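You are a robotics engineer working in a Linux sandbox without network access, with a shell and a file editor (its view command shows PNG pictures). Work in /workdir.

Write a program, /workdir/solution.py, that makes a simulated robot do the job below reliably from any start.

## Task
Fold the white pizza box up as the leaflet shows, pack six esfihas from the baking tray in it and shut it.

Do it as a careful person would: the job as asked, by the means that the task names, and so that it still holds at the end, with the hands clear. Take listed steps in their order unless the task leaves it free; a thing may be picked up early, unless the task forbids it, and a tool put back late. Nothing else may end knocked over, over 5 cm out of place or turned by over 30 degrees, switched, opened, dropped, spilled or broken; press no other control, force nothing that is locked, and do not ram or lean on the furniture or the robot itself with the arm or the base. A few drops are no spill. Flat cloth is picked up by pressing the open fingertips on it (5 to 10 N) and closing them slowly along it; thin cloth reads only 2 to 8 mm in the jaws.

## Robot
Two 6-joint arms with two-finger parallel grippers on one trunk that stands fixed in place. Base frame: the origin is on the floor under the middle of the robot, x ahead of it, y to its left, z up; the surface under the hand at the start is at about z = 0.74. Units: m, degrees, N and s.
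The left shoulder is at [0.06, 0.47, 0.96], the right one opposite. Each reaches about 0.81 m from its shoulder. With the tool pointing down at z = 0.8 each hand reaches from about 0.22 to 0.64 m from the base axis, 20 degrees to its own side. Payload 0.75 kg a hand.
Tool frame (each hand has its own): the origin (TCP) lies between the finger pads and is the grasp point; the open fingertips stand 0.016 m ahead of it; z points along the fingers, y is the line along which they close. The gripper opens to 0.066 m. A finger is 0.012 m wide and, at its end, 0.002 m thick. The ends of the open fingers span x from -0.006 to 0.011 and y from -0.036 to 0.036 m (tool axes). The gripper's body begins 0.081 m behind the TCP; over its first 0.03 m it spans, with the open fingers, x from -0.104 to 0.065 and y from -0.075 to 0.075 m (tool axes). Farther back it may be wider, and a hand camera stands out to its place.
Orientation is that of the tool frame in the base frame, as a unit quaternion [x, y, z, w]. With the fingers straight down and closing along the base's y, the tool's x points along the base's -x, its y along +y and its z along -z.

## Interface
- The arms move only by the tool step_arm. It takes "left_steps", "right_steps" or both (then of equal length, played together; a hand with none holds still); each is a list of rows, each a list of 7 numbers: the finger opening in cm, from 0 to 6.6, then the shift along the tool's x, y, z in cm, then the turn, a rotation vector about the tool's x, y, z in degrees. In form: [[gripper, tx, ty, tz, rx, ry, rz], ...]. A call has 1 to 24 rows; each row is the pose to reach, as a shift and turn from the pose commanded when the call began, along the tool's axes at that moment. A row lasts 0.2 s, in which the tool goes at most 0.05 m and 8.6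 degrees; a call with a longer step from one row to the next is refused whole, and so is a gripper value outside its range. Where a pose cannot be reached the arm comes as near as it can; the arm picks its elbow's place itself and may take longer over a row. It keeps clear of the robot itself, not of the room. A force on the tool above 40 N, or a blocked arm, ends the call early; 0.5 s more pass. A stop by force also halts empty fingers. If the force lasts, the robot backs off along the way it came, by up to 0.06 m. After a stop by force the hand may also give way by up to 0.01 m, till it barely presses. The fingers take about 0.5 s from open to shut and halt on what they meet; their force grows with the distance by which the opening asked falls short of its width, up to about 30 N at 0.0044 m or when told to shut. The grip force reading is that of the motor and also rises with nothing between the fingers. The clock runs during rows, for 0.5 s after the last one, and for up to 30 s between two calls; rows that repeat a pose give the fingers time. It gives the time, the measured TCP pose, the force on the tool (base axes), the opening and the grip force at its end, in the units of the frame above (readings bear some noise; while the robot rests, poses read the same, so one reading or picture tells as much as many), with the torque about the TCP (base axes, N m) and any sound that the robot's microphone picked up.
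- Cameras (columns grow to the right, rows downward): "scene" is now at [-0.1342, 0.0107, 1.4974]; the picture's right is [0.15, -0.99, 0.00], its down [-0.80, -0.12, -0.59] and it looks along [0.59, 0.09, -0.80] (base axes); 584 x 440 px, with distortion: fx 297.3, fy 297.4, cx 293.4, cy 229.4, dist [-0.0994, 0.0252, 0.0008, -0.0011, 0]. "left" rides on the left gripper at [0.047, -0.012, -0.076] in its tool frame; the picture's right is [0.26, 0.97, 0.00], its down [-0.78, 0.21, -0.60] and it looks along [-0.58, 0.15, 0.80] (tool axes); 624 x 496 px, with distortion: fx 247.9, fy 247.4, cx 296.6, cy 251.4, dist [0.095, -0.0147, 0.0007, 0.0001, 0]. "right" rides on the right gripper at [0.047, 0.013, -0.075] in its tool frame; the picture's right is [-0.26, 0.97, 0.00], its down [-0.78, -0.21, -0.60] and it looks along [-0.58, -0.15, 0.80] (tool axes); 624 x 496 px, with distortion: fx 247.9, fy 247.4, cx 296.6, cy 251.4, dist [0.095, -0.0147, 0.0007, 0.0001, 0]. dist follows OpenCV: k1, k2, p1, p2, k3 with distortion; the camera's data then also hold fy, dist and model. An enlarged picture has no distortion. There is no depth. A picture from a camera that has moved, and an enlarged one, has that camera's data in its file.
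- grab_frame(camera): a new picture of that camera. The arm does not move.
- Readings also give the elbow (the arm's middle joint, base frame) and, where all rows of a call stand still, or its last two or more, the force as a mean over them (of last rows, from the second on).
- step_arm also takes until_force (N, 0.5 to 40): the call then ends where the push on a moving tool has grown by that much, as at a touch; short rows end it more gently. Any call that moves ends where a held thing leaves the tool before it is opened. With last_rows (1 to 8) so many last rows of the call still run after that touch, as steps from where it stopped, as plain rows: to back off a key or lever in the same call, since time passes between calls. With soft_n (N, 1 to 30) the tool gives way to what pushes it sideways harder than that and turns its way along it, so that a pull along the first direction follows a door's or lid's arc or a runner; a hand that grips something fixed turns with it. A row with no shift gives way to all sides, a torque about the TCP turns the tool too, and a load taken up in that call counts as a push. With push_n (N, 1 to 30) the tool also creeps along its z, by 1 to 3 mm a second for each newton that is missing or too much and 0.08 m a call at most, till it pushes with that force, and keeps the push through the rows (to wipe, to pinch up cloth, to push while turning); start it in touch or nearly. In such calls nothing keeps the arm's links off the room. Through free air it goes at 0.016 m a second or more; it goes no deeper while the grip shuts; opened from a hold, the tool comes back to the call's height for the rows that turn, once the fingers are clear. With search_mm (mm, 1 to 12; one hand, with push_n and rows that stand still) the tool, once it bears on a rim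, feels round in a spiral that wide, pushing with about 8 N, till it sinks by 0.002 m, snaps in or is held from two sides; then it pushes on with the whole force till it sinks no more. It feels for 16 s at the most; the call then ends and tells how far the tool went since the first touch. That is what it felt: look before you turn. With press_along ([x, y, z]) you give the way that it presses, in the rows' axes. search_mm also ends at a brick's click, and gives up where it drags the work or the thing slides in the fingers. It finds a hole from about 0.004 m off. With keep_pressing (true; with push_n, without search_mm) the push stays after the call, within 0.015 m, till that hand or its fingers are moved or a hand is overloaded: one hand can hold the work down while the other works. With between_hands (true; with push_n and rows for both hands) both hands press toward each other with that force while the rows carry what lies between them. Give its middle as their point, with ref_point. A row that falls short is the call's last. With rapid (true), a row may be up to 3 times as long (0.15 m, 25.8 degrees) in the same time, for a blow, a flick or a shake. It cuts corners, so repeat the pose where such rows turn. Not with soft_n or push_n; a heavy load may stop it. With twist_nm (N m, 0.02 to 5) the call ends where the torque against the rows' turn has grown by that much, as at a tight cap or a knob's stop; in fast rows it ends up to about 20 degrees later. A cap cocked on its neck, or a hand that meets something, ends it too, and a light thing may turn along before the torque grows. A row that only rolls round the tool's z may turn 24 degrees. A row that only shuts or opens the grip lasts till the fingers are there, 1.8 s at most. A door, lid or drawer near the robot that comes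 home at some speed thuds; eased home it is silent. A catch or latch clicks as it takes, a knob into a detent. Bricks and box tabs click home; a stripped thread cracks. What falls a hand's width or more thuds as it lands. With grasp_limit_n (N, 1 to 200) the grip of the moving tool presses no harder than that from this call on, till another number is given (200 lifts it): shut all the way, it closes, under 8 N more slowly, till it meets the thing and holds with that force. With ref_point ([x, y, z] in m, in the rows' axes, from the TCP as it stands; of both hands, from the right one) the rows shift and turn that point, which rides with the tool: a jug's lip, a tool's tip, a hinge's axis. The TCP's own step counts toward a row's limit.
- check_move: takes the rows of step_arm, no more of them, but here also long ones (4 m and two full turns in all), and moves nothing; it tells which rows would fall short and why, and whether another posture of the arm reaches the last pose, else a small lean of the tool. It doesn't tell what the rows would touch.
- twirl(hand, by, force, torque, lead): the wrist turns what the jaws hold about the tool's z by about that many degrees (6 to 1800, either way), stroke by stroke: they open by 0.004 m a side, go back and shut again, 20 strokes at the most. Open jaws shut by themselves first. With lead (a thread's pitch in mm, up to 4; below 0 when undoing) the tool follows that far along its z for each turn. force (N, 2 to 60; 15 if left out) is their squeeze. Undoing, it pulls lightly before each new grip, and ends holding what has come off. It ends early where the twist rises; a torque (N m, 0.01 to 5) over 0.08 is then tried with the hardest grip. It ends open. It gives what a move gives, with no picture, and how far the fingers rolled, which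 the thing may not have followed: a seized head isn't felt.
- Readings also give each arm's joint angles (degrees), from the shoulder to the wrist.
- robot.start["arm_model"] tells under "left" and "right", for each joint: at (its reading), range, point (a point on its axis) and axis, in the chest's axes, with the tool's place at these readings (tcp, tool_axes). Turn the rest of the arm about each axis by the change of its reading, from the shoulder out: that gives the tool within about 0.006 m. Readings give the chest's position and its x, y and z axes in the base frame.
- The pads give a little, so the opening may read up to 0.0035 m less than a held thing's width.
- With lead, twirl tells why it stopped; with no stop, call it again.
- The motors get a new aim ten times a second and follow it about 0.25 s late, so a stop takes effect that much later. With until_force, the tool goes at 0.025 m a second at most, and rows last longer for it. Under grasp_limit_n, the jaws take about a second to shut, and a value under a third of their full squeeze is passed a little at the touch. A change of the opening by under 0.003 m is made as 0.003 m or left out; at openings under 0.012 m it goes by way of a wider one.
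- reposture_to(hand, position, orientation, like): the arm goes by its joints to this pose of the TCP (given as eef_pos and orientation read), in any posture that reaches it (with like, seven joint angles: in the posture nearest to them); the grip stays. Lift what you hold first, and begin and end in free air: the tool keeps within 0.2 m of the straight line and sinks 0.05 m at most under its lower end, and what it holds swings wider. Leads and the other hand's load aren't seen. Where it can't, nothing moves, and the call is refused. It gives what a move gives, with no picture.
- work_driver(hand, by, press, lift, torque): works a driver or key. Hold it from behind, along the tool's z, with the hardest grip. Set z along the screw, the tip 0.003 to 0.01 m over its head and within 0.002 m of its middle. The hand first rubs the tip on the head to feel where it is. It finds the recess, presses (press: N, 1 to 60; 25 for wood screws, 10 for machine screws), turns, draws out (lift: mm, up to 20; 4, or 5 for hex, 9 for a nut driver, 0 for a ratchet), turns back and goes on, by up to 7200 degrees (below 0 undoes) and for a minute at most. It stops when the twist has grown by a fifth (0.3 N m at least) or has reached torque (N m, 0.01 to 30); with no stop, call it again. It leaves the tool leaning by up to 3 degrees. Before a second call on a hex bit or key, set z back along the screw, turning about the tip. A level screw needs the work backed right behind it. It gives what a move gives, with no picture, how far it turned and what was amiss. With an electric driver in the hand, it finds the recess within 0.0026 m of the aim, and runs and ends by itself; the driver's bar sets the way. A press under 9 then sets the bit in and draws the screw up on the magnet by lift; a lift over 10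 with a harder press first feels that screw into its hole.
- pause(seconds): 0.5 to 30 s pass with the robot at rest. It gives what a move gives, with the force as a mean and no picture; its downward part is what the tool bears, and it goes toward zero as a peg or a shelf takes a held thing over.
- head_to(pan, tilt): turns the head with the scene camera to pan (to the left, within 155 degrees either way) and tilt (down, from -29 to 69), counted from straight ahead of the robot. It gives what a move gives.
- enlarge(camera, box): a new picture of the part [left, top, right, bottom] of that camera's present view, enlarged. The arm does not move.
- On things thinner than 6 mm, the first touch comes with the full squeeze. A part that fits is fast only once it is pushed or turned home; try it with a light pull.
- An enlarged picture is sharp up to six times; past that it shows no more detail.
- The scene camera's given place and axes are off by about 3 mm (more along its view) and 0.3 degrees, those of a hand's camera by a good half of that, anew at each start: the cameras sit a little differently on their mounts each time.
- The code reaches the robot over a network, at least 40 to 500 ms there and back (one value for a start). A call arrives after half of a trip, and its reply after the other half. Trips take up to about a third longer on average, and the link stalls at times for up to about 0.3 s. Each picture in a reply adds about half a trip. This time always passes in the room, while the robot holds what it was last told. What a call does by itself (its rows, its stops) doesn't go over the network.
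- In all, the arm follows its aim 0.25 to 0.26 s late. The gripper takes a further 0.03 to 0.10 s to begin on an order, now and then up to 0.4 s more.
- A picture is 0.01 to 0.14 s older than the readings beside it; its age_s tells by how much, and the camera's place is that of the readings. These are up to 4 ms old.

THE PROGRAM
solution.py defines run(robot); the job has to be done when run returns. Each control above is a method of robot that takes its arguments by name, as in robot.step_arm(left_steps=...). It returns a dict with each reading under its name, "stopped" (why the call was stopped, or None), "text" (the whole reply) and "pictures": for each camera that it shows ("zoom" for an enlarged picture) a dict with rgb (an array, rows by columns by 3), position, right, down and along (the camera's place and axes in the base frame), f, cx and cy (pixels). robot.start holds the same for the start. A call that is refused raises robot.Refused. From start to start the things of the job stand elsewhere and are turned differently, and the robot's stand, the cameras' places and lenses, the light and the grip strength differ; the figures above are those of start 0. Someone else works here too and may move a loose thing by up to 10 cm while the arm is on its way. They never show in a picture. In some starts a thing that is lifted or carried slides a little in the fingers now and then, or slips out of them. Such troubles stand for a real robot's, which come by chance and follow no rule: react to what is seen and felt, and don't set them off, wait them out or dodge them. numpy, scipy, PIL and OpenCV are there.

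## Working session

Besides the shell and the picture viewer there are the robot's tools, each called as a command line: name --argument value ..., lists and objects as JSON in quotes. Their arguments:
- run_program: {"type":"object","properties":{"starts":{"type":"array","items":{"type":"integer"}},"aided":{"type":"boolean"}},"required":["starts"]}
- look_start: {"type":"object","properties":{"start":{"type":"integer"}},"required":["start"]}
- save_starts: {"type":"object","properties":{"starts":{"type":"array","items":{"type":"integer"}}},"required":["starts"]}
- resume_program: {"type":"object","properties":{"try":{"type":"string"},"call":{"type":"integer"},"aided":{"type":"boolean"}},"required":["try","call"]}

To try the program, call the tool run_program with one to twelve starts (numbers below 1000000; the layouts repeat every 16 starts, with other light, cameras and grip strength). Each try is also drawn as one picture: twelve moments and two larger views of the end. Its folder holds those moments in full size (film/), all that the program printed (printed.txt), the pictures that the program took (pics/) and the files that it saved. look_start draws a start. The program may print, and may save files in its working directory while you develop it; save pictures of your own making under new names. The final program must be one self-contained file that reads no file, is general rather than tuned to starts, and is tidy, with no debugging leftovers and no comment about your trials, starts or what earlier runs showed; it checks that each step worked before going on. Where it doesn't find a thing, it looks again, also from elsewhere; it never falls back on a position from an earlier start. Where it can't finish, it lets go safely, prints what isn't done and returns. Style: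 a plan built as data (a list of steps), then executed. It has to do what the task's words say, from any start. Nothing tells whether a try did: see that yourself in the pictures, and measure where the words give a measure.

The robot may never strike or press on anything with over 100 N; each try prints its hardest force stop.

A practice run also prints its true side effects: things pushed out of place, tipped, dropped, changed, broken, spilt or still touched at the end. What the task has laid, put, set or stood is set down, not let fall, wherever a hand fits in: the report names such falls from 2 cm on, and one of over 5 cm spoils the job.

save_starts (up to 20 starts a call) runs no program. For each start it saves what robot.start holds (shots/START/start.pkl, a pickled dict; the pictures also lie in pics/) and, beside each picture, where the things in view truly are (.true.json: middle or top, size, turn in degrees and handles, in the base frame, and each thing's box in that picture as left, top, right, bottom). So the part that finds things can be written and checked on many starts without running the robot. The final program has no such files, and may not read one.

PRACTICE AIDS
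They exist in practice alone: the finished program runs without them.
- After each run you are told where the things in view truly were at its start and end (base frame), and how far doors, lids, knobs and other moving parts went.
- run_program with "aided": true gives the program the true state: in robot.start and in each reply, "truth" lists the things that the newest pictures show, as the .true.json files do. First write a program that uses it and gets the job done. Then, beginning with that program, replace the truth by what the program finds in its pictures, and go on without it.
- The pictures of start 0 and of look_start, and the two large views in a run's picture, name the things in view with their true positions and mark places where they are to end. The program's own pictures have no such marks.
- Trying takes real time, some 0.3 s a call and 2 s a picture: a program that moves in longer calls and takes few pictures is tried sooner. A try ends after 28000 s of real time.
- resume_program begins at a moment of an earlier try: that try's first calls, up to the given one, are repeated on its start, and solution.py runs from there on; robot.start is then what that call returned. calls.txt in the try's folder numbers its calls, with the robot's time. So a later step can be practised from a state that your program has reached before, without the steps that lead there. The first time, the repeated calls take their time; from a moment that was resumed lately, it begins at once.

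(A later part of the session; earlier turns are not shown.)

```bash
cd /workdir/src; cat a_base.py b_model.py c_vision.py
```

```text
"""Fold a flat pizza box, pack six esfihas in it and shut it.

Lengths are in millimetres and angles in degrees, except where they go to or
come from the robot. The box frame has its origin on the table under the middle
of the base, u across the box (away from the robot) and v toward the lid.

Creases spring back by about two fifths, so each is bent well past its place.
A model of the blank is matched to the camera's pictures before and after every
move, and a step of the plan is repeated until the pictures show it done.
"""
from collections import namedtuple

import cv2
import numpy as np
from scipy.spatial.transform import Rotation

TABLE = 740.0
UP = np.array([0.0, 0.0, 1.0])


class Retry(Exception):
    """A move was broken off; look again and go on from what is seen."""


class GiveUp(Exception):
    """The job cannot be finished."""


# ---------------------------------------------------------------- geometry

def unit(v):
    v = np.asarray(v, float)
    return v / (np.linalg.norm(v, axis=-1, keepdims=True) + 1e-12)


def cs(angle):
    """Cosine and sine."""
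    return np.array([np.cos(np.radians(angle)), np.sin(np.radians(angle))])


def turn(vector):
    """Rotation matrix of a rotation vector."""
    return Rotation.from_rotvec(vector, degrees=True).as_matrix()


def turn_of(matrix):
    return Rotation.from_matrix(matrix).as_rotvec(degrees=True)


def about(axis, angle):
    """Rotation(s) about the y (1) or z (2) axis."""
    c, s = cs(np.asarray(angle, float))
    i, j = (axis + 1) % 3, (axis + 2) % 3
    R = np.zeros(np.shape(c) + (3, 3))
    R[..., axis, axis] = 1
    R[..., i, i], R[..., i, j], R[..., j, i], R[..., j, j] = c, -s, s, c
    return R


def frame(along, closing):
    """Tool orientation from the way the fingers point and the line they close on."""
    z = unit(along)
    y = unit(closing - z * np.dot(closing, z))
    return np.column_stack([np.cross(y, z), y, z])


def steps(start, end, size):
    """Values from just after start up to end, no more than size apart."""
    return np.linspace(start, end, int(abs(end - start) / size) + 2)[1:]


# ---------------------------------------------------------------- the blank

CARD = 3.0
SIDE_U, WALL_V, EAR_V, WING_U, FLAP_V = 101.5, 106.5, 103.0, 97.5, 350.5
SIDE, FRONT, TOP, INNER, BACK, LID, WING = 41.8, 42.8, 7.3, 38.9, 43.5, 200.5, 34.0

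Panel = namedtuple('Panel', 'parent hinge out outlines')


def mirrored(half):
    return half + [(-u, v) for u, v in reversed(half)]


def blank_panels():
    """The flat blank: each panel's parent, hinge point, outward direction and convex outlines."""
    tab = [(39, -195.5), (40, -198.5), (71, -198.5), (72, -195.5)]
    panels = {
        'base': Panel(None, (0, 0), (0, 1), [mirrored([(SIDE_U, -WALL_V), (SIDE_U, WALL_V)])]),
        'front wall': Panel('base', (0, -WALL_V), (0, -1), [mirrored([(101.3, -149.3), (101.3, -WALL_V)])]),
        'wall top': Panel('front wall', (0, -149.3), (0, -1), [mirrored([(98, -156.6), (98.5, -149.3)])]),
        'inner wall': Panel('wall top', (0, -156.6), (0, -1),
                            [mirrored([(95.5, -195.5), (98, -156.6)]), tab, [(-u, v) for u, v in tab]]),
        'back wall': Panel('base', (0, WALL_V), (0, 1), [mirrored([(100.5, WALL_V), (100.5, 150)])]),
        'lid': Panel('back wall', (0, 150), (0, 1), [mirrored([(WING_U, 150), (WING_U, FLAP_V)])]),
        'flap': Panel('lid', (0, FLAP_V), (0, 1), [mirrored([(92.5, FLAP_V), (80.5, 385)])]),
    }
    for name, s in (('near', -1), ('far', 1)):
        for part, parent, hinge, out, outline in (
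                ('side', 'base', (SIDE_U, 0), (1, 0),
                 [(SIDE_U, -EAR_V), (143.3, -EAR_V), (143.3, EAR_V), (SIDE_U, EAR_V)]),
                ('front ear', name + ' side', (122.5, -EAR_V), (0, -1),
                 [(103.5, -EAR_V), (103.5, -157.7), (131.5, -157.7), (141.5, -137), (141.5, -EAR_V)]),
                ('back ear', name + ' side', (122.5, EAR_V), (0, 1),
                 [(103.5, EAR_V), (141.5, EAR_V), (141.5, 133), (131.5, 152.8), (103.5, 152.8)]),
                ('wing', 'lid', (WING_U, 250), (1, 0),
                 [(WING_U, 155.5), (104, 157.5), (113, 166), (123, 178), (131.5, 192.5), (131.5, 330),
                  (WING_U, 344)])):
            panels[name + ' ' + part] = Panel(parent, (s * hinge[0], hinge[1]), (s * out[0], out[1]),
                                              [[(s * u, v) for u, v in outline]])
    return panels


PANELS = blank_panels()
NAMES = list(PANELS)


def lineage(name):
    return [name] + lineage(PANELS[name].parent) if name else []


# CARRIES[k, i]: the crease of panel k swings panel i.
CARRIES = np.array([[k in lineage(i) for i in NAMES] for k in NAMES])


class Slabs:
    """The panels as convex slabs in the flat blank, with sample points along their edges."""

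    def __init__(self):
        planes, white, self.owner, samples = [], [], [], []
        for index, name in enumerate(NAMES):
            creases = [p for n, p in PANELS.items() if p.parent and name in (n, p.parent)]
            for outline in PANELS[name].outlines:
                corners = np.array([(u, v, CARD / 2) for u, v in outline], float)
                faces = [(0, 0, 1, CARD), (0, 0, -1, 0)]
                plain = [True, True]
                for a, b in zip(corners, np.roll(corners, -1, 0)):
                    along = unit(b - a)
                    out = np.cross(along, UP)
                    out *= np.sign(out @ (a - corners.mean(0)))
                    crease = any(abs(np.dot(a[:2] - p.hinge, p.out)) + abs(np.dot(b[:2] - p.hinge, p.out)) < 0.1
                                 for p in creases)
                    faces.append((*out, out @ a + crease))
                    plain.append(crease)
                    length = np.linalg.norm(b - a)
                    count = int(round(length / 6))
                    samples += [(*(a + along * length * (i + 0.5) / count + out * crease + UP * z), *along, index)
                                for i in range(count) for z in (-CARD / 2, CARD / 2)]
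                planes.append(faces + faces[:1] * (9 - len(faces)))
                white.append(plain + plain[:1] * (9 - len(plain)))
                self.owner.append(index)
        self.planes, self.white, samples = np.array(planes, float), np.array(white), np.array(samples)
        self.points, self.tangents, self.panel = samples[:, :3], samples[:, 3:6], samples[:, 6].astype(int)


SLABS = Slabs()


class Box:
    """Where the box stands (x, y, yaw) and how far each crease is bent."""

    def __init__(self, place, angles=None):
        self.place = np.array(place, float)
        self.angles = np.zeros(len(NAMES)) if angles is None else np.array(angles, float)

    def __getitem__(self, name):
        return self.angles[NAMES.index(name)]

    def __setitem__(self, name, angle):
        self.angles[NAMES.index(name)] = angle

    def copy(self):
        return Box(self.place, self.angles)

    @property
    def origin(self):
        return np.array([self.place[0], self.place[1], TABLE])

    @property
    def axes(self):
        return about(2, self.place[2])

    def to_world(self, points):
        return self.origin + np.asarray(points, float) @ self.axes.T

    def to_box(self, points):
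        return (points - self.origin) @ self.axes

    def frames(self):
        """Each panel's rotation and shift from the flat blank, and its crease's axis and point."""
        R, t, axes, pivots = [self.axes], [self.origin], [UP], [self.origin]
        for name, angle in zip(NAMES[1:], self.angles[1:]):
            panel = PANELS[name]
            k = NAMES.index(panel.parent)
            axis, hinge = np.array([panel.out[1], -panel.out[0], 0.0]), np.array([*panel.hinge, CARD / 2])
            axes.append(R[k] @ axis)
            pivots.append(R[k] @ hinge + t[k])
            R.append(R[k] @ turn(axis * angle))
            t.append(pivots[-1] - R[-1] @ hinge)
        return np.array(R), np.array(t), np.array(axes), np.array(pivots)

    def rim(self, names=NAMES):
        """Points along the edges of these panels."""
        R, t = self.frames()[:2]
        chosen = np.isin(SLABS.panel, [NAMES.index(n) for n in names])
        panel = SLABS.panel[chosen]
        return np.einsum('nij,nj->ni', R[panel], SLABS.points[chosen]) + t[panel]

    def shows_face(self, eye, rays, frames=None):
        """Which rays from the eye first meet a white face (not a cut edge, not nothing)."""
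        R, t = (a[SLABS.owner] for a in (frames or self.frames())[:2])
        normals = np.einsum('sij,spj->spi', R, SLABS.planes[..., :3])
        gap = SLABS.planes[..., 3] + np.einsum('spi,si->sp', normals, t - eye)
        slope = normals.astype(np.float32) @ rays.T.astype(np.float32) + np.float32(1e-9)
        depth = gap.astype(np.float32)[..., None] / slope
        entering = np.where(slope < 0, depth, np.float32(0))
        first = entering.max(1)
        first[(first >= np.where(slope > 0, depth, np.float32(1e9)).min(1)) | (first <= 0)] = np.inf
        slab, ray = first.argmin(0), np.arange(len(rays))
        return np.isfinite(first[slab, ray]) & SLABS.white[slab, entering[slab, :, ray].argmax(1)]


# ---------------------------------------------------------------- seeing

class View:
    """A picture without distortion, its camera's pose, and maps of how bright and how brown it is."""

    def __init__(self, picture, error=np.zeros(6)):
        self.f, self.centre = float(picture['f']), np.array([picture['cx'], picture['cy']], float)
        rgb = np.ascontiguousarray(picture['rgb'][..., :3])
        if picture.get('dist') is not None:
            lens = np.array([[self.f, 0, self.centre[0]], [0, picture.get('fy', self.f), self.centre[1]], [0, 0, 1]])
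            square = lens.copy()
            square[1, 1] = self.f
            rgb = cv2.undistort(rgb, lens, np.array(picture['dist'], float), None, square)
        self.rgb = cv2.GaussianBlur(rgb.astype(np.float32), (0, 0), 0.6)
        red, blue = self.rgb[..., 0], self.rgb[..., 2]
        white = np.percentile(blue, 98)
        self.light = blue / np.float32(white)
        self.brown = (red - blue) / (red + blue + np.float32(0.1 * white))
        self.stated = (1000 * np.array(picture['position'], float),
                       np.column_stack([unit(picture[k]) for k in ('right', 'down', 'along')]))
        self.correct(error)

    def correct(self, error):
        self.eye, self.axes = self.stated[0] + error[:3], turn(error[3:]) @ self.stated[1]

    def project(self, points):
        p = (points - self.eye) @ self.axes
        return p[..., :2] / np.maximum(p[..., 2:], 1) * self.f + self.centre

    def rays(self, pixels):
        p = (pixels - self.centre) / self.f
        return np.concatenate([p, np.ones_like(p[..., :1])], -1) @ self.axes.T

    def on_level(self, pixels, z):
        rays = self.rays(np.asarray(pixels, float))
        return self.eye + rays * (z - self.eye[2]) / rays[..., 2:]

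    def covers(self, pixels, border=3):
        return ((pixels > border) & (pixels < np.array(self.light.shape[::-1]) - 1 - border)).all(-1)

    @staticmethod
    def sample(image, pixels):
        return cv2.remap(image, pixels.astype(np.float32), None, cv2.INTER_LINEAR, borderMode=cv2.BORDER_CONSTANT)


Edges = namedtuple('Edges', 'points panel pixels normals weights')


def expected_edges(view, box, panels=None):
    """The points where a white face should end against the table or a cut edge, with normals off the face."""
    frames = box.frames()
    chosen = slice(None) if panels is None else panels[SLABS.panel]
    panel = SLABS.panel[chosen]
    points = np.einsum('nij,nj->ni', frames[0][panel], SLABS.points[chosen]) + frames[1][panel]
    pixels = view.project(points)
    along = view.project(points + np.einsum('nij,nj->ni', frames[0][panel], SLABS.tangents[chosen])) - pixels
    scale = view.f / np.linalg.norm(points - view.eye, axis=1)
    keep = view.covers(pixels) & (view.f < scale * 2.2 * ((points - view.eye) @ view.axes[:, 2]))
    points, panel, pixels, along, scale = (a[keep] for a in (points, panel, pixels, along, scale))
    normals = unit(along[:, ::-1] * [1, -1])
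    aside = normals * 0.3 * scale[:, None]
    rays = view.rays(np.vstack([pixels - aside, pixels + aside]))
    before, after = box.shows_face(view.eye, rays, frames).reshape(2, -1)
    normals[after] *= -1
    weights = np.minimum(1, np.linalg.norm(along, axis=1) / scale)
    return Edges(*(a[before != after] for a in (points, panel, pixels, normals, weights)))


def edge_evidence(view, edges, reach):
    """Across each edge: offsets in pixels, the step down from white there, and whether the robot hides it."""
    offsets = np.arange(-reach - 2, reach + 2.1, 0.5)
    line = edges.pixels[:, None] + edges.normals[:, None] * offsets[:, None]
    beside = edges.normals[:, None, ::-1] * [1.5, -1.5]
    light, brown = (sum(view.sample(image, line + k * beside) for k in (-1, 0, 1)) / 3
                    for image in (view.light, view.brown))
    step = (light[:, 2:-6] - light[:, 6:-2]) / (light[:, 1:-7] + 0.05)
    browner = np.maximum(brown[:, 6:-2], brown[:, 8:]) - brown[:, :-8]
    step *= np.clip(browner / 0.08, 0, 1) * np.clip((light[:, 1:-7] - 0.3) / 0.1, 0, 1)
    hidden = ((light < 0.42) & (brown < 0.1)).mean(1) > 0.4
    return offsets[4:-4], step, hidden


def edge_score(view, box, panels=None, reach=1.5):
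    """How many of the expected edge points are in the picture, and how many should be."""
    edges = expected_edges(view, box, panels)
    if not len(edges.points):
        return 0.0, 0.0
    _, step, hidden = edge_evidence(view, edges, reach)
    found = np.clip(step.max(1) / 0.2, 0, 1)
    return edges.weights @ found, edges.weights @ np.maximum(found, ~hidden)


Matches = namedtuple('Matches', 'points panel gradients misses weights')


def match_edges(view, box, reach):
    """Edge points with their miss in pixels, and the miss's gradient for a shift of each point."""
    edges = expected_edges(view, box)
    if not len(edges.points):
        raise Retry('the box is out of view')
    offsets, step, _ = edge_evidence(view, edges, reach)
    best = (np.minimum(step, 0.2 + 0.2 * step) * (1 - 0.3 * (offsets / reach) ** 2)).argmax(1)
    rows = np.arange(len(best))
    low, peak, high = (step[rows, np.clip(best + k, 0, len(offsets) - 1)] for k in (-1, 0, 1))
    misses = -offsets[best] - np.clip(0.25 * (high - low) / np.maximum(2 * peak - low - high, 1e-3), -0.5, 0.5)
    slant = (edges.normals * (edges.pixels - view.centre)).sum(1)
    depth = (edges.points - view.eye) @ view.axes[:, 2]
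    gradients = np.c_[edges.normals * view.f, -slant] @ view.axes.T / depth[:, None]
    weights = edges.weights * np.clip((peak - 0.06) / 0.1, 0, 1)
    return Matches(edges.points, edges.panel, gradients, misses, weights)


def swing_columns(matches, axes, pivots):
    """Change of each miss per degree that the points swing about each of these axes."""
    moved = np.cross(axes, matches.points[:, None] - pivots)
    return np.radians(np.einsum('nkj,nj->nk', moved, matches.gradients))


def robust_step(columns, misses, weights, scale, offset, spread):
    """Least-squares change that discounts far misses, under a prior that wants the offset undone."""
    change = np.zeros(columns.shape[1])
    for width in (2 * scale, scale, scale):
        left = misses + columns @ change
        weighted = columns.T * weights / (1 + (left / width) ** 2) ** 2 / (2 * scale) ** 2
        information = weighted @ columns + np.diag(spread ** -2.0)
        change = -np.linalg.solve(information, weighted @ misses + offset / spread ** 2)
    return change, information


def search_place(view, box, radius, swing, pitch):
    """Coarse search for the place where the box's outline has card inside it and table outside."""
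    edges = expected_edges(view, box)
    scale = view.f / np.linalg.norm(edges.points - view.eye, axis=1, keepdims=True)
    card = np.clip((view.light - 0.35) / 0.15, 0, 1) * (view.brown < 0.14) - (view.brown > 0.2)
    card = cv2.GaussianBlur(card.astype(np.float32), (0, 0), max(1.0, pitch * scale.mean() / 3))
    pixels = np.vstack([edges.pixels + edges.normals * scale * k * pitch for k in (-0.8, 0.8)])
    face = box.shows_face(view.eye, view.rays(pixels))
    points = view.on_level(pixels, np.tile(edges.points[:, 2:], (2, 1)))
    every = max(1, len(points) // 400)
    points, signs = box.to_box(points)[::every], np.where(face, 1 / face.mean(), -1 / (1 - face.mean()))[::every]
    shifts = np.arange(-radius, radius + 1, pitch)
    shifts = np.stack(np.meshgrid(shifts, shifts, [0]), -1).reshape(-1, 3)
    best = (-np.inf, None)
    for yaw in np.arange(-swing, swing + 0.1, pitch / 3):
        moved = Box(box.place + [0, 0, yaw]).to_world(points) + shifts[:, None]
        scores = view.sample(card, view.project(moved)) @ signs / len(signs)
        scores -= 1e-4 * (np.linalg.norm(shifts, axis=1) + abs(yaw))
        best = max(best, (scores.max(), (*shifts[scores.argmax()][:2], yaw)))
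    return Box(box.place + best[1], box.angles)


def refine(view, box, spread, reaches=(8, 5, 3, 2, 2)):
    """Fit place and angles to the edges; spread tells how far each angle may be from the given one."""
    fitted = box.copy()
    spread = np.r_[30, 30, 10, spread[1:]]
    for reach in reaches:
        matches = match_edges(view, fitted, reach)
        swings = swing_columns(matches, *fitted.frames()[2:]) * CARRIES.T[matches.panel]
        offset = np.r_[fitted.place - box.place, (fitted.angles - box.angles)[1:]]
        change, _ = robust_step(np.c_[matches.gradients[:, :2], swings], matches.misses, matches.weights,
                                0.25 * reach, offset, spread)
        fitted.place += change[:3]
        fitted.angles[1:] += change[3:]
    return fitted


def scan_angle(view, box, name, low, high):
    """Set one crease to the angle in this range that explains the most edges."""
    trial, panels, expected = box.copy(), CARRIES[NAMES.index(name)], box[name]
    angles = np.arange(low, high + 0.1, 0.5 if name in ('back wall', 'lid') else 1.5)
    scores = []
    for trial[name] in angles:
        found, due = edge_score(view, trial, panels)
        scores.append(found - 0.3 * due - abs(trial[name] - expected) / 30)
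    box[name] = angles[np.convolve(np.pad(scores, 1, 'edge'), [1, 2, 1], 'valid').argmax()]
```

```bash
cd /workdir/dev; cat kin.py ctl.py; cat lib0.py
```

```text
SHOULDER={'left':np.array([0.06,0.47,0.96]),'right':np.array([0.06,-0.47,0.96])}
LIM=np.array([[-175,175],[-104,70],[2,178],[-175,175],[-105,126],[-175,175]],float)
SG={'left':np.array([-1,1,1,-1,1,-1.]),'right':np.ones(6)}
def Ry(a): c,s=np.cos(a),np.sin(a); return np.array([[c,0,s],[0,1,0],[-s,0,c]])
def Rz(a): c,s=np.cos(a),np.sin(a); return np.array([[c,-s,0],[s,c,0],[0,0,1]])
def fk(h,q,full=False):
    a=np.radians(np.asarray(q,float))*SG[h]; S=SHOULDER[h]
    R0=Rz(a[0]); R1=R0@Ry(a[1]); E=S+R1@[0.05955,0,0.3]; R2=R1@Ry(a[2]); W=E+R2@[0,0,0.3]; R3=R2@Rz(a[3]); R4=R3@Ry(a[4]); R=R4@Rz(a[5]); p=W+R@[0,0,0.1997]
    if full: return p,R,np.array([S,S,E,W,W,W]),np.array([R0[:,2],R1[:,1],R2[:,1],R3[:,2],R4[:,1],R[:,2]])*SG[h][:,None]
    return p,R
def ik(h,p,R,flip=False):
    w=p-R[:,2]*0.1997-SHOULDER[h]; a0=np.arctan2(w[1],w[0]); r=np.hypot(w[0],w[1]); d=np.hypot(r,w[2]); L=np.hypot(0.05955,0.3); off=np.arctan2(0.05955,0.3)
    if d>L+0.3: return None
    t=np.arctan2(r,w[2]); up=t-np.arccos((L*L+d*d-0.09)/(2*L*d)); fore=t+np.arccos((0.09+d*d-L*L)/(0.6*d))
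    M=(Rz(a0)@Ry(fore)).T@R; s=-1 if flip else 1
    a4=s*np.arccos(np.clip(M[2,2],-1,1)); a3=np.arctan2(s*M[1,2],s*M[0,2]); a5=np.arctan2(s*M[2,1],-s*M[2,0])
    return np.degrees([a0,up-off,fore-up+off,a3,a4,a5])*SG[h]
def jq(r,h): return np.delete(np.array(r[h+'_joint angles']),2)
def ikv(h,P,R,flip):
    w=P-R[...,2]*0.1997-SHOULDER[h]; a0=np.arctan2(w[...,1],w[...,0]); r=np.hypot(w[...,0],w[...,1]); d=np.hypot(r,w[...,2]); L=np.hypot(0.05955,0.3); off=np.arctan2(0.05955,0.3)
    t=np.arctan2(r,w[...,2]); up=t-np.arccos(np.clip((L*L+d*d-0.09)/(2*L*d),-1,1)); f=t+np.arccos(np.clip((0.09+d*d-L*L)/(0.6*d),-1,1))
    c,s_,cf,sf=np.cos(a0),np.sin(a0),np.cos(f),np.sin(f)
    M=np.stack([np.stack([c*cf,s_*cf,-sf],-1),np.stack([-s_,c,0*c],-1),np.stack([c*sf,s_*sf,cf],-1)],-2)@R; s=-1 if flip else 1
    return np.degrees(np.stack([a0,up-off,f-up+off,np.arctan2(s*M[...,1,2],s*M[...,0,2]),s*np.arccos(np.clip(M[...,2,2],-1,1)),np.arctan2(s*M[...,2,1],-s*M[...,2,0])],-1))*SG[h]
np.set_printoptions(suppress=True,linewidth=200)
TIP=np.array([0.003,0,0.0135])
HAND=np.array([[0,.075,-.081],[0,-.075,-.081],[0,.075,-.111],[0,-.075,-.111],[-.104,0,-.09],[.065,0,-.076],[.04,0,-.2],[-.04,0,-.2],[0,.04,-.2],[0,-.04,-.2]])
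KP=np.array([43,230,220,70,35,10.])
def lever(h,q):
    p,R,O,A=fk(h,q,True); E=O[2];W=O[3];S=O[0]
    pts=[(S+(E-S)*0.65,0.8,1),((E+W)/2,0.95,2),(W+R[:,2]*0.09,0.75,5)]
    return np.array([sum(m*9.81*np.cross(c-O[j],[0,0,-1])@A[j] for c,m,k in pts if j<=k) for j in range(6)])
def sagfr(h,q):
    g=lever(h,q)
    return g*[0,.155,.145,.5,.8,0],np.array([.33,.1,.43,.12,.13,.3])+np.abs(g)*[0,.08,0,0,.07,0]
def rv(R): return np.degrees(Rot.from_matrix(R).as_rotvec())
class Need(Exception): pass
class Arm:
    def __init__(s,bot,h,err):
        s.b=bot; s.h=h; s.flip=s.want=False; s.err=np.array(err,float); s.qc=s.q(); s.grip=bot.last[h+'_gripper_width']; s.dir=np.zeros(6); s.bias=np.zeros(6); s.goal=s.pose()
    def q(s):
        r=s.b.last; q0=jq(r,s.h); q=ik(s.h,np.array(r[s.h+'_eef_pos']),Rot.from_quat(r[s.h+'_orientation']).as_matrix(),q0[4]<0)
        return q if q is not None and np.abs(q-q0).max()<0.5 else q0
    def true(s,q):
        p,R=fk(s.h,q+s.err[:6]); return p+R@(s.err[6:9]/1000+TIP)+s.err[9:12]/1000,R
    def pose(s): return s.true(s.q())
    def raw(s,p,R,flip):
        q=ik(s.h,p-R@(s.err[6:9]/1000+TIP)-s.err[9:12]/1000,R,flip)
        return None if q is None else q-s.err[:6]
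    def solve(s,p,R):
        if p[2]<0.73: raise ValueError('low %s'%p)
        q=s.raw(p,R,s.flip)
        if q is None: raise ValueError('reach %s'%p)
        if (q<LIM[:,0]+1).any() or (q>LIM[:,1]-1).any() or q[2]<18: raise ValueError('limit %s %s'%(p,q))
        return q
    def margins(s,P,R,flip):
        q=ikv(s.h,P-R@(s.err[6:9]/1000+TIP)-s.err[9:12]/1000,R,flip)-s.err[:6]; q=np.unwrap(q,period=360,axis=-2)
        X=P[...,None,:]+np.einsum('...ij,kj->...ki',R,HAND-TIP); plat=np.maximum(X[...,0]-.19,X[...,2]-.855).min(-1)*1000
        m=np.minimum(q-LIM[:,0],LIM[:,1]-q).min(-1)
        return np.minimum.reduce([m,np.abs(q[...,4])-12,q[...,2]-25,63-q[...,1],plat]).min(-1)
    def margin(s,poses,flip): return s.margins(np.array([p for p,R in poses]),np.array([R for p,R in poses]),flip)
    def choose(s,make,opts=(1,-1),move=True):
        best=max((min(s.margin(make(o),f),15)-1*f,-i,f) for i,o in enumerate(opts) for f in(False,True)); print('choose %.0f %d %d'%best)
        if best[0]<2 and move:
            b=s.b; G=np.array(np.meshgrid(np.arange(.28,.455,.01),np.arange(.05,.46,.02),np.arange(-30,31,10.),indexing='ij')).reshape(3,-1).T; G=G[G[:,0]+np.maximum(-np.sin(np.radians(G[:,2]))*.3,np.sin(np.radians(G[:,2]))*.15)<.455]
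            y0=np.degrees(np.arctan2(b.B[1,0],b.B[0,0])); Q=Rot.from_euler('z',(G[:,2]-y0)[:,None],degrees=True).as_matrix(); C=np.c_[G[:,:2],0*G[:,0]+.74]; m=-99
            for o in opts:
                ps=make(o); P=C[:,None]+np.einsum('gij,nj->gni',Q,np.array([p for p,R in ps])-b.c); R=Q[:,None]@np.array([R for p,R in ps])
                for f in(False,True): m=np.maximum(m,s.margins(P,R,f))
            i=np.argmax(np.minimum(m,12)-np.linalg.norm(C-b.c,axis=1)*20-np.abs(G[:,2])*.05); print('choose station',G[i].round(2),m[i].round()); raise Need(G[i])
        s.want=best[2]; return opts[-best[1]]
    def go(s,p,R,g=None):
        """free move to a pose above the work"""
        p0,R0=s.goal; r=rv(R0.T@R); way=[(p0+(p-p0)*t,R0@Rot.from_rotvec(np.radians(r)*t).as_matrix()) for t in np.linspace(0,1,9)]
        if s.want==s.flip and np.linalg.norm(r)<60 and s.margin(way,s.flip)>-5: s.path([(p,R,s.grip if g is None else g)],step=0.04,turn=8)
        else: s.jump(p,R,s.want)
    def jump(s,p,R,flip=False):
        s.flip=s.want=flip; p=np.array(p,float); q=s.solve(p,R); q=q-sagfr(s.h,q)[0]; pc,Rc=fk(s.h,q)
        s.b.last=s.b.r.reposture_to(hand=s.h,position=pc.tolist(),orientation=Rot.from_matrix(Rc).as_quat().tolist(),like=np.insert(q,2,0).tolist()); s.qc=q; s.goal=(p,R)
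    def send(s,Q,G,**k):
        rows=[];q0=s.qc;g0=s.grip
        for q,g in zip(Q,G):
            (p0,R0),(p1,R1)=fk(s.h,q0),fk(s.h,q); m=3 if k.get('rapid') else 1; n=int(max(1,np.ceil(np.linalg.norm(p1-p0)/0.047/m),np.ceil(np.linalg.norm(rv(R0.T@R1))/8.2/m)))
            rows+=[(q0+(q-q0)*i/n,g0+(g-g0)*i/n) for i in range(1,n+1)]; q0,g0=q,g
        g0=s.grip; at=None; up=0
        for i,(q,g) in enumerate(rows):
            if abs(g-g0)>=0.00305: up=np.sign(g-g0); g0=g; at=i
            rows[i]=(q,g0)
        if at is not None and (G[-1]-g0)*up>0: rows[at:]=[(q,G[-1]) for q,g in rows[at:]]
        for i in range(0,len(rows),24):
            p0,R0=fk(s.h,s.qc); out=[]
            for q,g in rows[i:i+24]:
                p,R=fk(s.h,q); out.append([float(np.clip(g*100,0,6.6))]+(R0.T@(p-p0)*100).tolist()+rv(R0.T@R).tolist())
            s.b.last=s.b.r.step_arm(**{s.h+'_steps':out},**k); s.qc,s.grip=q,g
            s.b.log.append((s.h,s.qc,s.q(),s.b.last[s.h+'_force'],s.b.last[s.h+'_moment']))
            ex=[l for l in s.b.last['text'].split('\n') if not l.startswith(('clock','left_','right_','chest','head','stops so far','left joints allow','right joints allow'))]
            if ex: print(str(ex)[:150])
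            if s.b.last['stopped'] and 'left the tool' in s.b.last['stopped']: s.qc=s.q(); return s.send([q for q,g in rows[i:][-1:]],[rows[-1][1]])
            if s.b.last['stopped']: s.show('STOP'); s.b.look(*s.b.loc(s.pose()[0]),60); raise SystemExit
    def path(s,way,force=(0,0,0),step=0.012,turn=5,start=None,lead=True,**k):
        """way: (p,R[,grip]) waypoints of the fingertips' middle."""
        p0,R0=start or s.goal; g0=s.grip; D=[];G=[]
        for w in way:
            p,R=np.array(w[0],float),w[1]; g=w[2] if len(w)>2 else g0; r=rv(R0.T@R); n=int(max(1,np.ceil(np.linalg.norm(p-p0)/step),np.ceil(np.linalg.norm(r)/turn)))
            for i in range(1,n+1): D.append(s.solve(p0+(p-p0)*i/n,R0@Rot.from_rotvec(np.radians(r)*i/n).as_matrix())); G.append(g0+(g-g0)*i/n)
            p0,R0,g0=p,R,g
        s.goal=(p0,R0); Q=[]; prev=s.q(); first=lead
        for q in D:
            sag,f=sagfr(s.h,q); p,R,O,A=fk(s.h,q,True); push=np.degrees(np.cross(p+R@TIP-O,force)*A).sum(1)/KP
            d=np.clip((q-prev)/0.08,-1,1); s.dir=np.clip(s.dir+2*d,-1,1)
            if first: Q.append(prev-sag+0.8*f*s.dir+push); G.insert(0,s.grip); first=False
            Q.append(q-sag+f*s.dir+push); prev=q
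        s.send(Q,G,**k)
    def move(s,p,R=None,grip=None,**k): s.path([(p,s.goal[1] if R is None else R,s.grip if grip is None else grip)],**k)
    def settle(s,tol=0.001,n=3):
        for i in range(n):
            p,R=s.pose()
            if np.linalg.norm(p-s.goal[0])<tol: break
            q=s.solve(*s.goal); e=q-s.q(); sag,f=sagfr(s.h,q); d=np.sign(e)*(np.abs(e)>0.05)
            qc=np.where(d==0,s.qc,np.where(d*s.dir>0.9,s.qc+e,q-sag+f*d)); s.dir=np.where(d==0,s.dir,d); s.send([qc],[s.grip])
    def touch(s,p,F=3,over=0.004):
        s.move(np.array(p)+[0,0,0.008]); s.settle(); s.move(np.array(p)-[0,0,over],force=(0,0,-F),step=0.004); dz=s.pose()[0][2]-p[2]; s.goal=(np.array(p)+[0,0,dz-0.001],s.goal[1]); return dz
    def check(s,p,R):
        p0,R0=fk(s.h,s.qc); p,R=fk(s.h,s.solve(np.array(p,float),R))
        return s.b.r.check_move(**{s.h+'_steps':[[s.grip*100]+(R0.T@(p-p0)*100).tolist()+rv(R0.T@R).tolist()]})['text']
    def fingers(s,g): s.send([s.qc],[g])
    def show(s,tag=''):
        p,R=s.pose(); b=s.b.truth().get('box',{}); L=s.b.last
        f=lambda v,n=0:' '.join('%.*f'%(n,x) for x in v); ab=lambda k:''.join(w[0] for w in k.split())
        print(tag,s.h[0],'@',f(s.b.loc(p)),'e',f((p-s.goal[0])*1000),'F',f(L[s.h+'_force']),'g %.1f %.1fN'%(L[s.h+'_gripper_width']*1000,L[s.h+'_gripper_force']),' '.join('%s=%.0f'%(ab(k),v) for k,v in s.b.angles().items() if abs(v)>1.5),'box',f(np.array(b.get('centre',[0]))*1000),b.get('yaw'),b.get('tilt') or '',L.get('sound') or '')
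def aim(az,tilt,roll=0): return rot([0,0,1],az)@rot([0,1,0],-tilt)@rot([0,0,1],roll)@DOWN
ERR6={'left':[0.6,0.5,0.1,-2.3,1.,4.4,-2.,-1.5,0.1,4.7,-1.9,-1.1],'right':[0.5,0.2,0.,-1.5,1.5,-2.1,-4.,0.3,0.8,7.,3.4,-1.4]}
ERR6['left'][6:9]=[-0.4,-0.4,-0.7]; ERR6['right'][6:9]=[-0.2,1.1,1.0]
class Cell(Bot):
    def __init__(s,robot,state=None):
        Bot.__init__(s,robot); s.L=Arm(s,'left',ERR6['left']); s.R=Arm(s,'right',ERR6['right']); s.sync(); s.sc=None
    def sync(s):
        T=s.truth().get('box')
        if T is None: print('no box'); return
        s.c=np.array(T['centre'][:2]+[0.74]); s.B=rot([0,0,1],T['yaw'])
    def W(s,u,v,z): return s.c+s.B@np.array([u,v,z])/1000
    def loc(s,p): return s.B.T@(p-s.c)*1000
    def look(s,u,v,z,w=40):
        if s.sc is None: s.scene()
        return s.zoom(s.W(u,v,z),w)
    def cam(s,h): return s.r.grab_frame(camera=h)['pictures'][h]
    def done(s): pickle.dump(s.log,open('log.pkl','wb'))
    def mark(s,name):
        if s.last['clock']<5 or s.last.get('mock'): return
        st={h:{k:v for k,v in a.__dict__.items() if k not in('b','raw','margin')} for h,a in(('L',s.L),('R',s.R))}; st.update(name=name,c=s.c,B=s.B)
        pickle.dump(st,open('/workdir/state/%.2f_%.4f.pkl'%(s.last['clock'],s.last['left_eef_pos'][0]),'wb')); print('MARK',name,'clock',s.last['clock'])
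    def resume(s):
        if s.last['clock']==0: return None
        import glob; f=min(glob.glob('/workdir/state/*.pkl'),key=lambda f:np.abs(np.array(f[15:-4].split('_'),float)-[s.last['clock'],s.last['left_eef_pos'][0]])@[1,300]); st=pickle.load(open(f,'rb')); s.L.__dict__.update(st['L']); s.R.__dict__.update(st['R']); s.c=st['c']; s.B=st['B']; return st['name']
def play(robot,steps):
    b=Cell(robot); at=b.resume(); names=[f.__name__ for f in steps]
    for f in steps[0 if at is None else names.index(at)+1:]:
        f(b); b.mark(f.__name__)
def do(b,f,*a,**k):
    for i in range(3):
        try: return f(b,*a,**k)
        except Need as e: shift(b,*e.args[0])
    raise ValueError('no station')
import numpy as np, json, pickle, time
from scipy.spatial.transform import Rotation as Rot
def unit(v): v=np.asarray(v,float); return v/np.linalg.norm(v)
def frame(z,y):
    z=unit(z); y=np.asarray(y,float); y=unit(y-z*(y@z)); return np.column_stack([np.cross(y,z),y,z])
def rot(axis,deg): return Rot.from_rotvec(unit(axis)*np.radians(deg)).as_matrix()
DOWN=frame([0,0,-1],[0,1,0])
class Bot:
    def __init__(s,robot):
        s.r=robot; s.last=robot.start; s.cmd={h:s.pose(h) for h in('left','right')}; s.grip={h:robot.start[h+'_gripper_width']*100 for h in s.cmd}; s.log=[]
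    def pose(s,h): return np.array(s.last[h+'_eef_pos']),Rot.from_quat(s.last[h+'_orientation']).as_matrix()
    def goto(s,h,p,R,**k):
        s.last=s.r.reposture_to(hand=h,position=list(map(float,p)),orientation=list(map(float,Rot.from_matrix(R).as_quat())),**k); s.cmd[h]=(np.array(p,float),R)
    def path(s,h,way,grip=None,step=0.02,turn=6,hold=1,**k):
        if grip is not None: s.grip[h]=grip
        P=[];p0,R0=s.cmd[h]
        for p,R in way:
            p=np.array(p,float); w=Rot.from_matrix(R0.T@R).as_rotvec(); n=int(max(1,np.ceil(np.linalg.norm(p-p0)/step),np.ceil(np.degrees(np.linalg.norm(w))/turn)))
            P+=[(p0+(p-p0)*i/n,R0@Rot.from_rotvec(w*i/n).as_matrix()) for i in range(1,n+1)]; p0,R0=p,R
        P+=[P[-1]]*hold
        for i in range(0,len(P),24):
            p0,R0=s.cmd[h]
            rows=[[float(np.clip(s.grip[h],0,6.6))]+list(map(float,R0.T@(p-p0)*100))+list(map(float,np.degrees(Rot.from_matrix(R0.T@R).as_rotvec()))) for p,R in P[i:i+24]]
            s.last=s.r.step_arm(**{h+'_steps':rows},**k); s.cmd[h]=P[i:i+24][-1]
            if s.last['stopped']: print('STOP',s.last['stopped']); s.cmd[h]=s.pose(h); break
        return s.last
    def move(s,h,p,R=None,**k): return s.path(h,[(p,s.cmd[h][1] if R is None else R)],**k)
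    def scene(s):
        s.sc=s.r.grab_frame(camera='scene')['pictures']['scene']; return s.sc
    def zoom(s,X,w=50):
        p=s.sc; d=np.array(X)-p['position']; c=np.array([d@p['right'],d@p['down']])/(d@p['along'])*p['f']+[p['cx'],p['cy']]
        return s.r.enlarge(camera='scene',box=[int(max(0,c[0]-w)),int(max(0,c[1]-w*.75)),int(min(584,c[0]+w)),int(min(440,c[1]+w*.75))])['pictures']['zoom']
    def truth(s): return {t['name'].replace('white pizza box ','').replace('white pizza ',''):t for t in s.last.get('truth',[])}
    def angles(s): return {k:t['now'] for k,t in s.truth().items() if 'now' in t and abs(t['now'])>0.4}
    def show(s,h,tag=''):
        p,R=s.pose(h); pc,Rc=s.cmd[h]; b=s.truth().get('box',{})
        print(tag,h,np.round(p*1000,1),'d',np.round((p-pc)*1000,1),np.round(np.degrees(Rot.from_matrix(R@Rc.T).as_rotvec()),1),'F',s.last[h+'_force'],'g',s.last[h+'_gripper_width'],s.angles(),b.get('centre'),b.get('yaw'),b.get('tilt'),s.last.get('sound',''))
```

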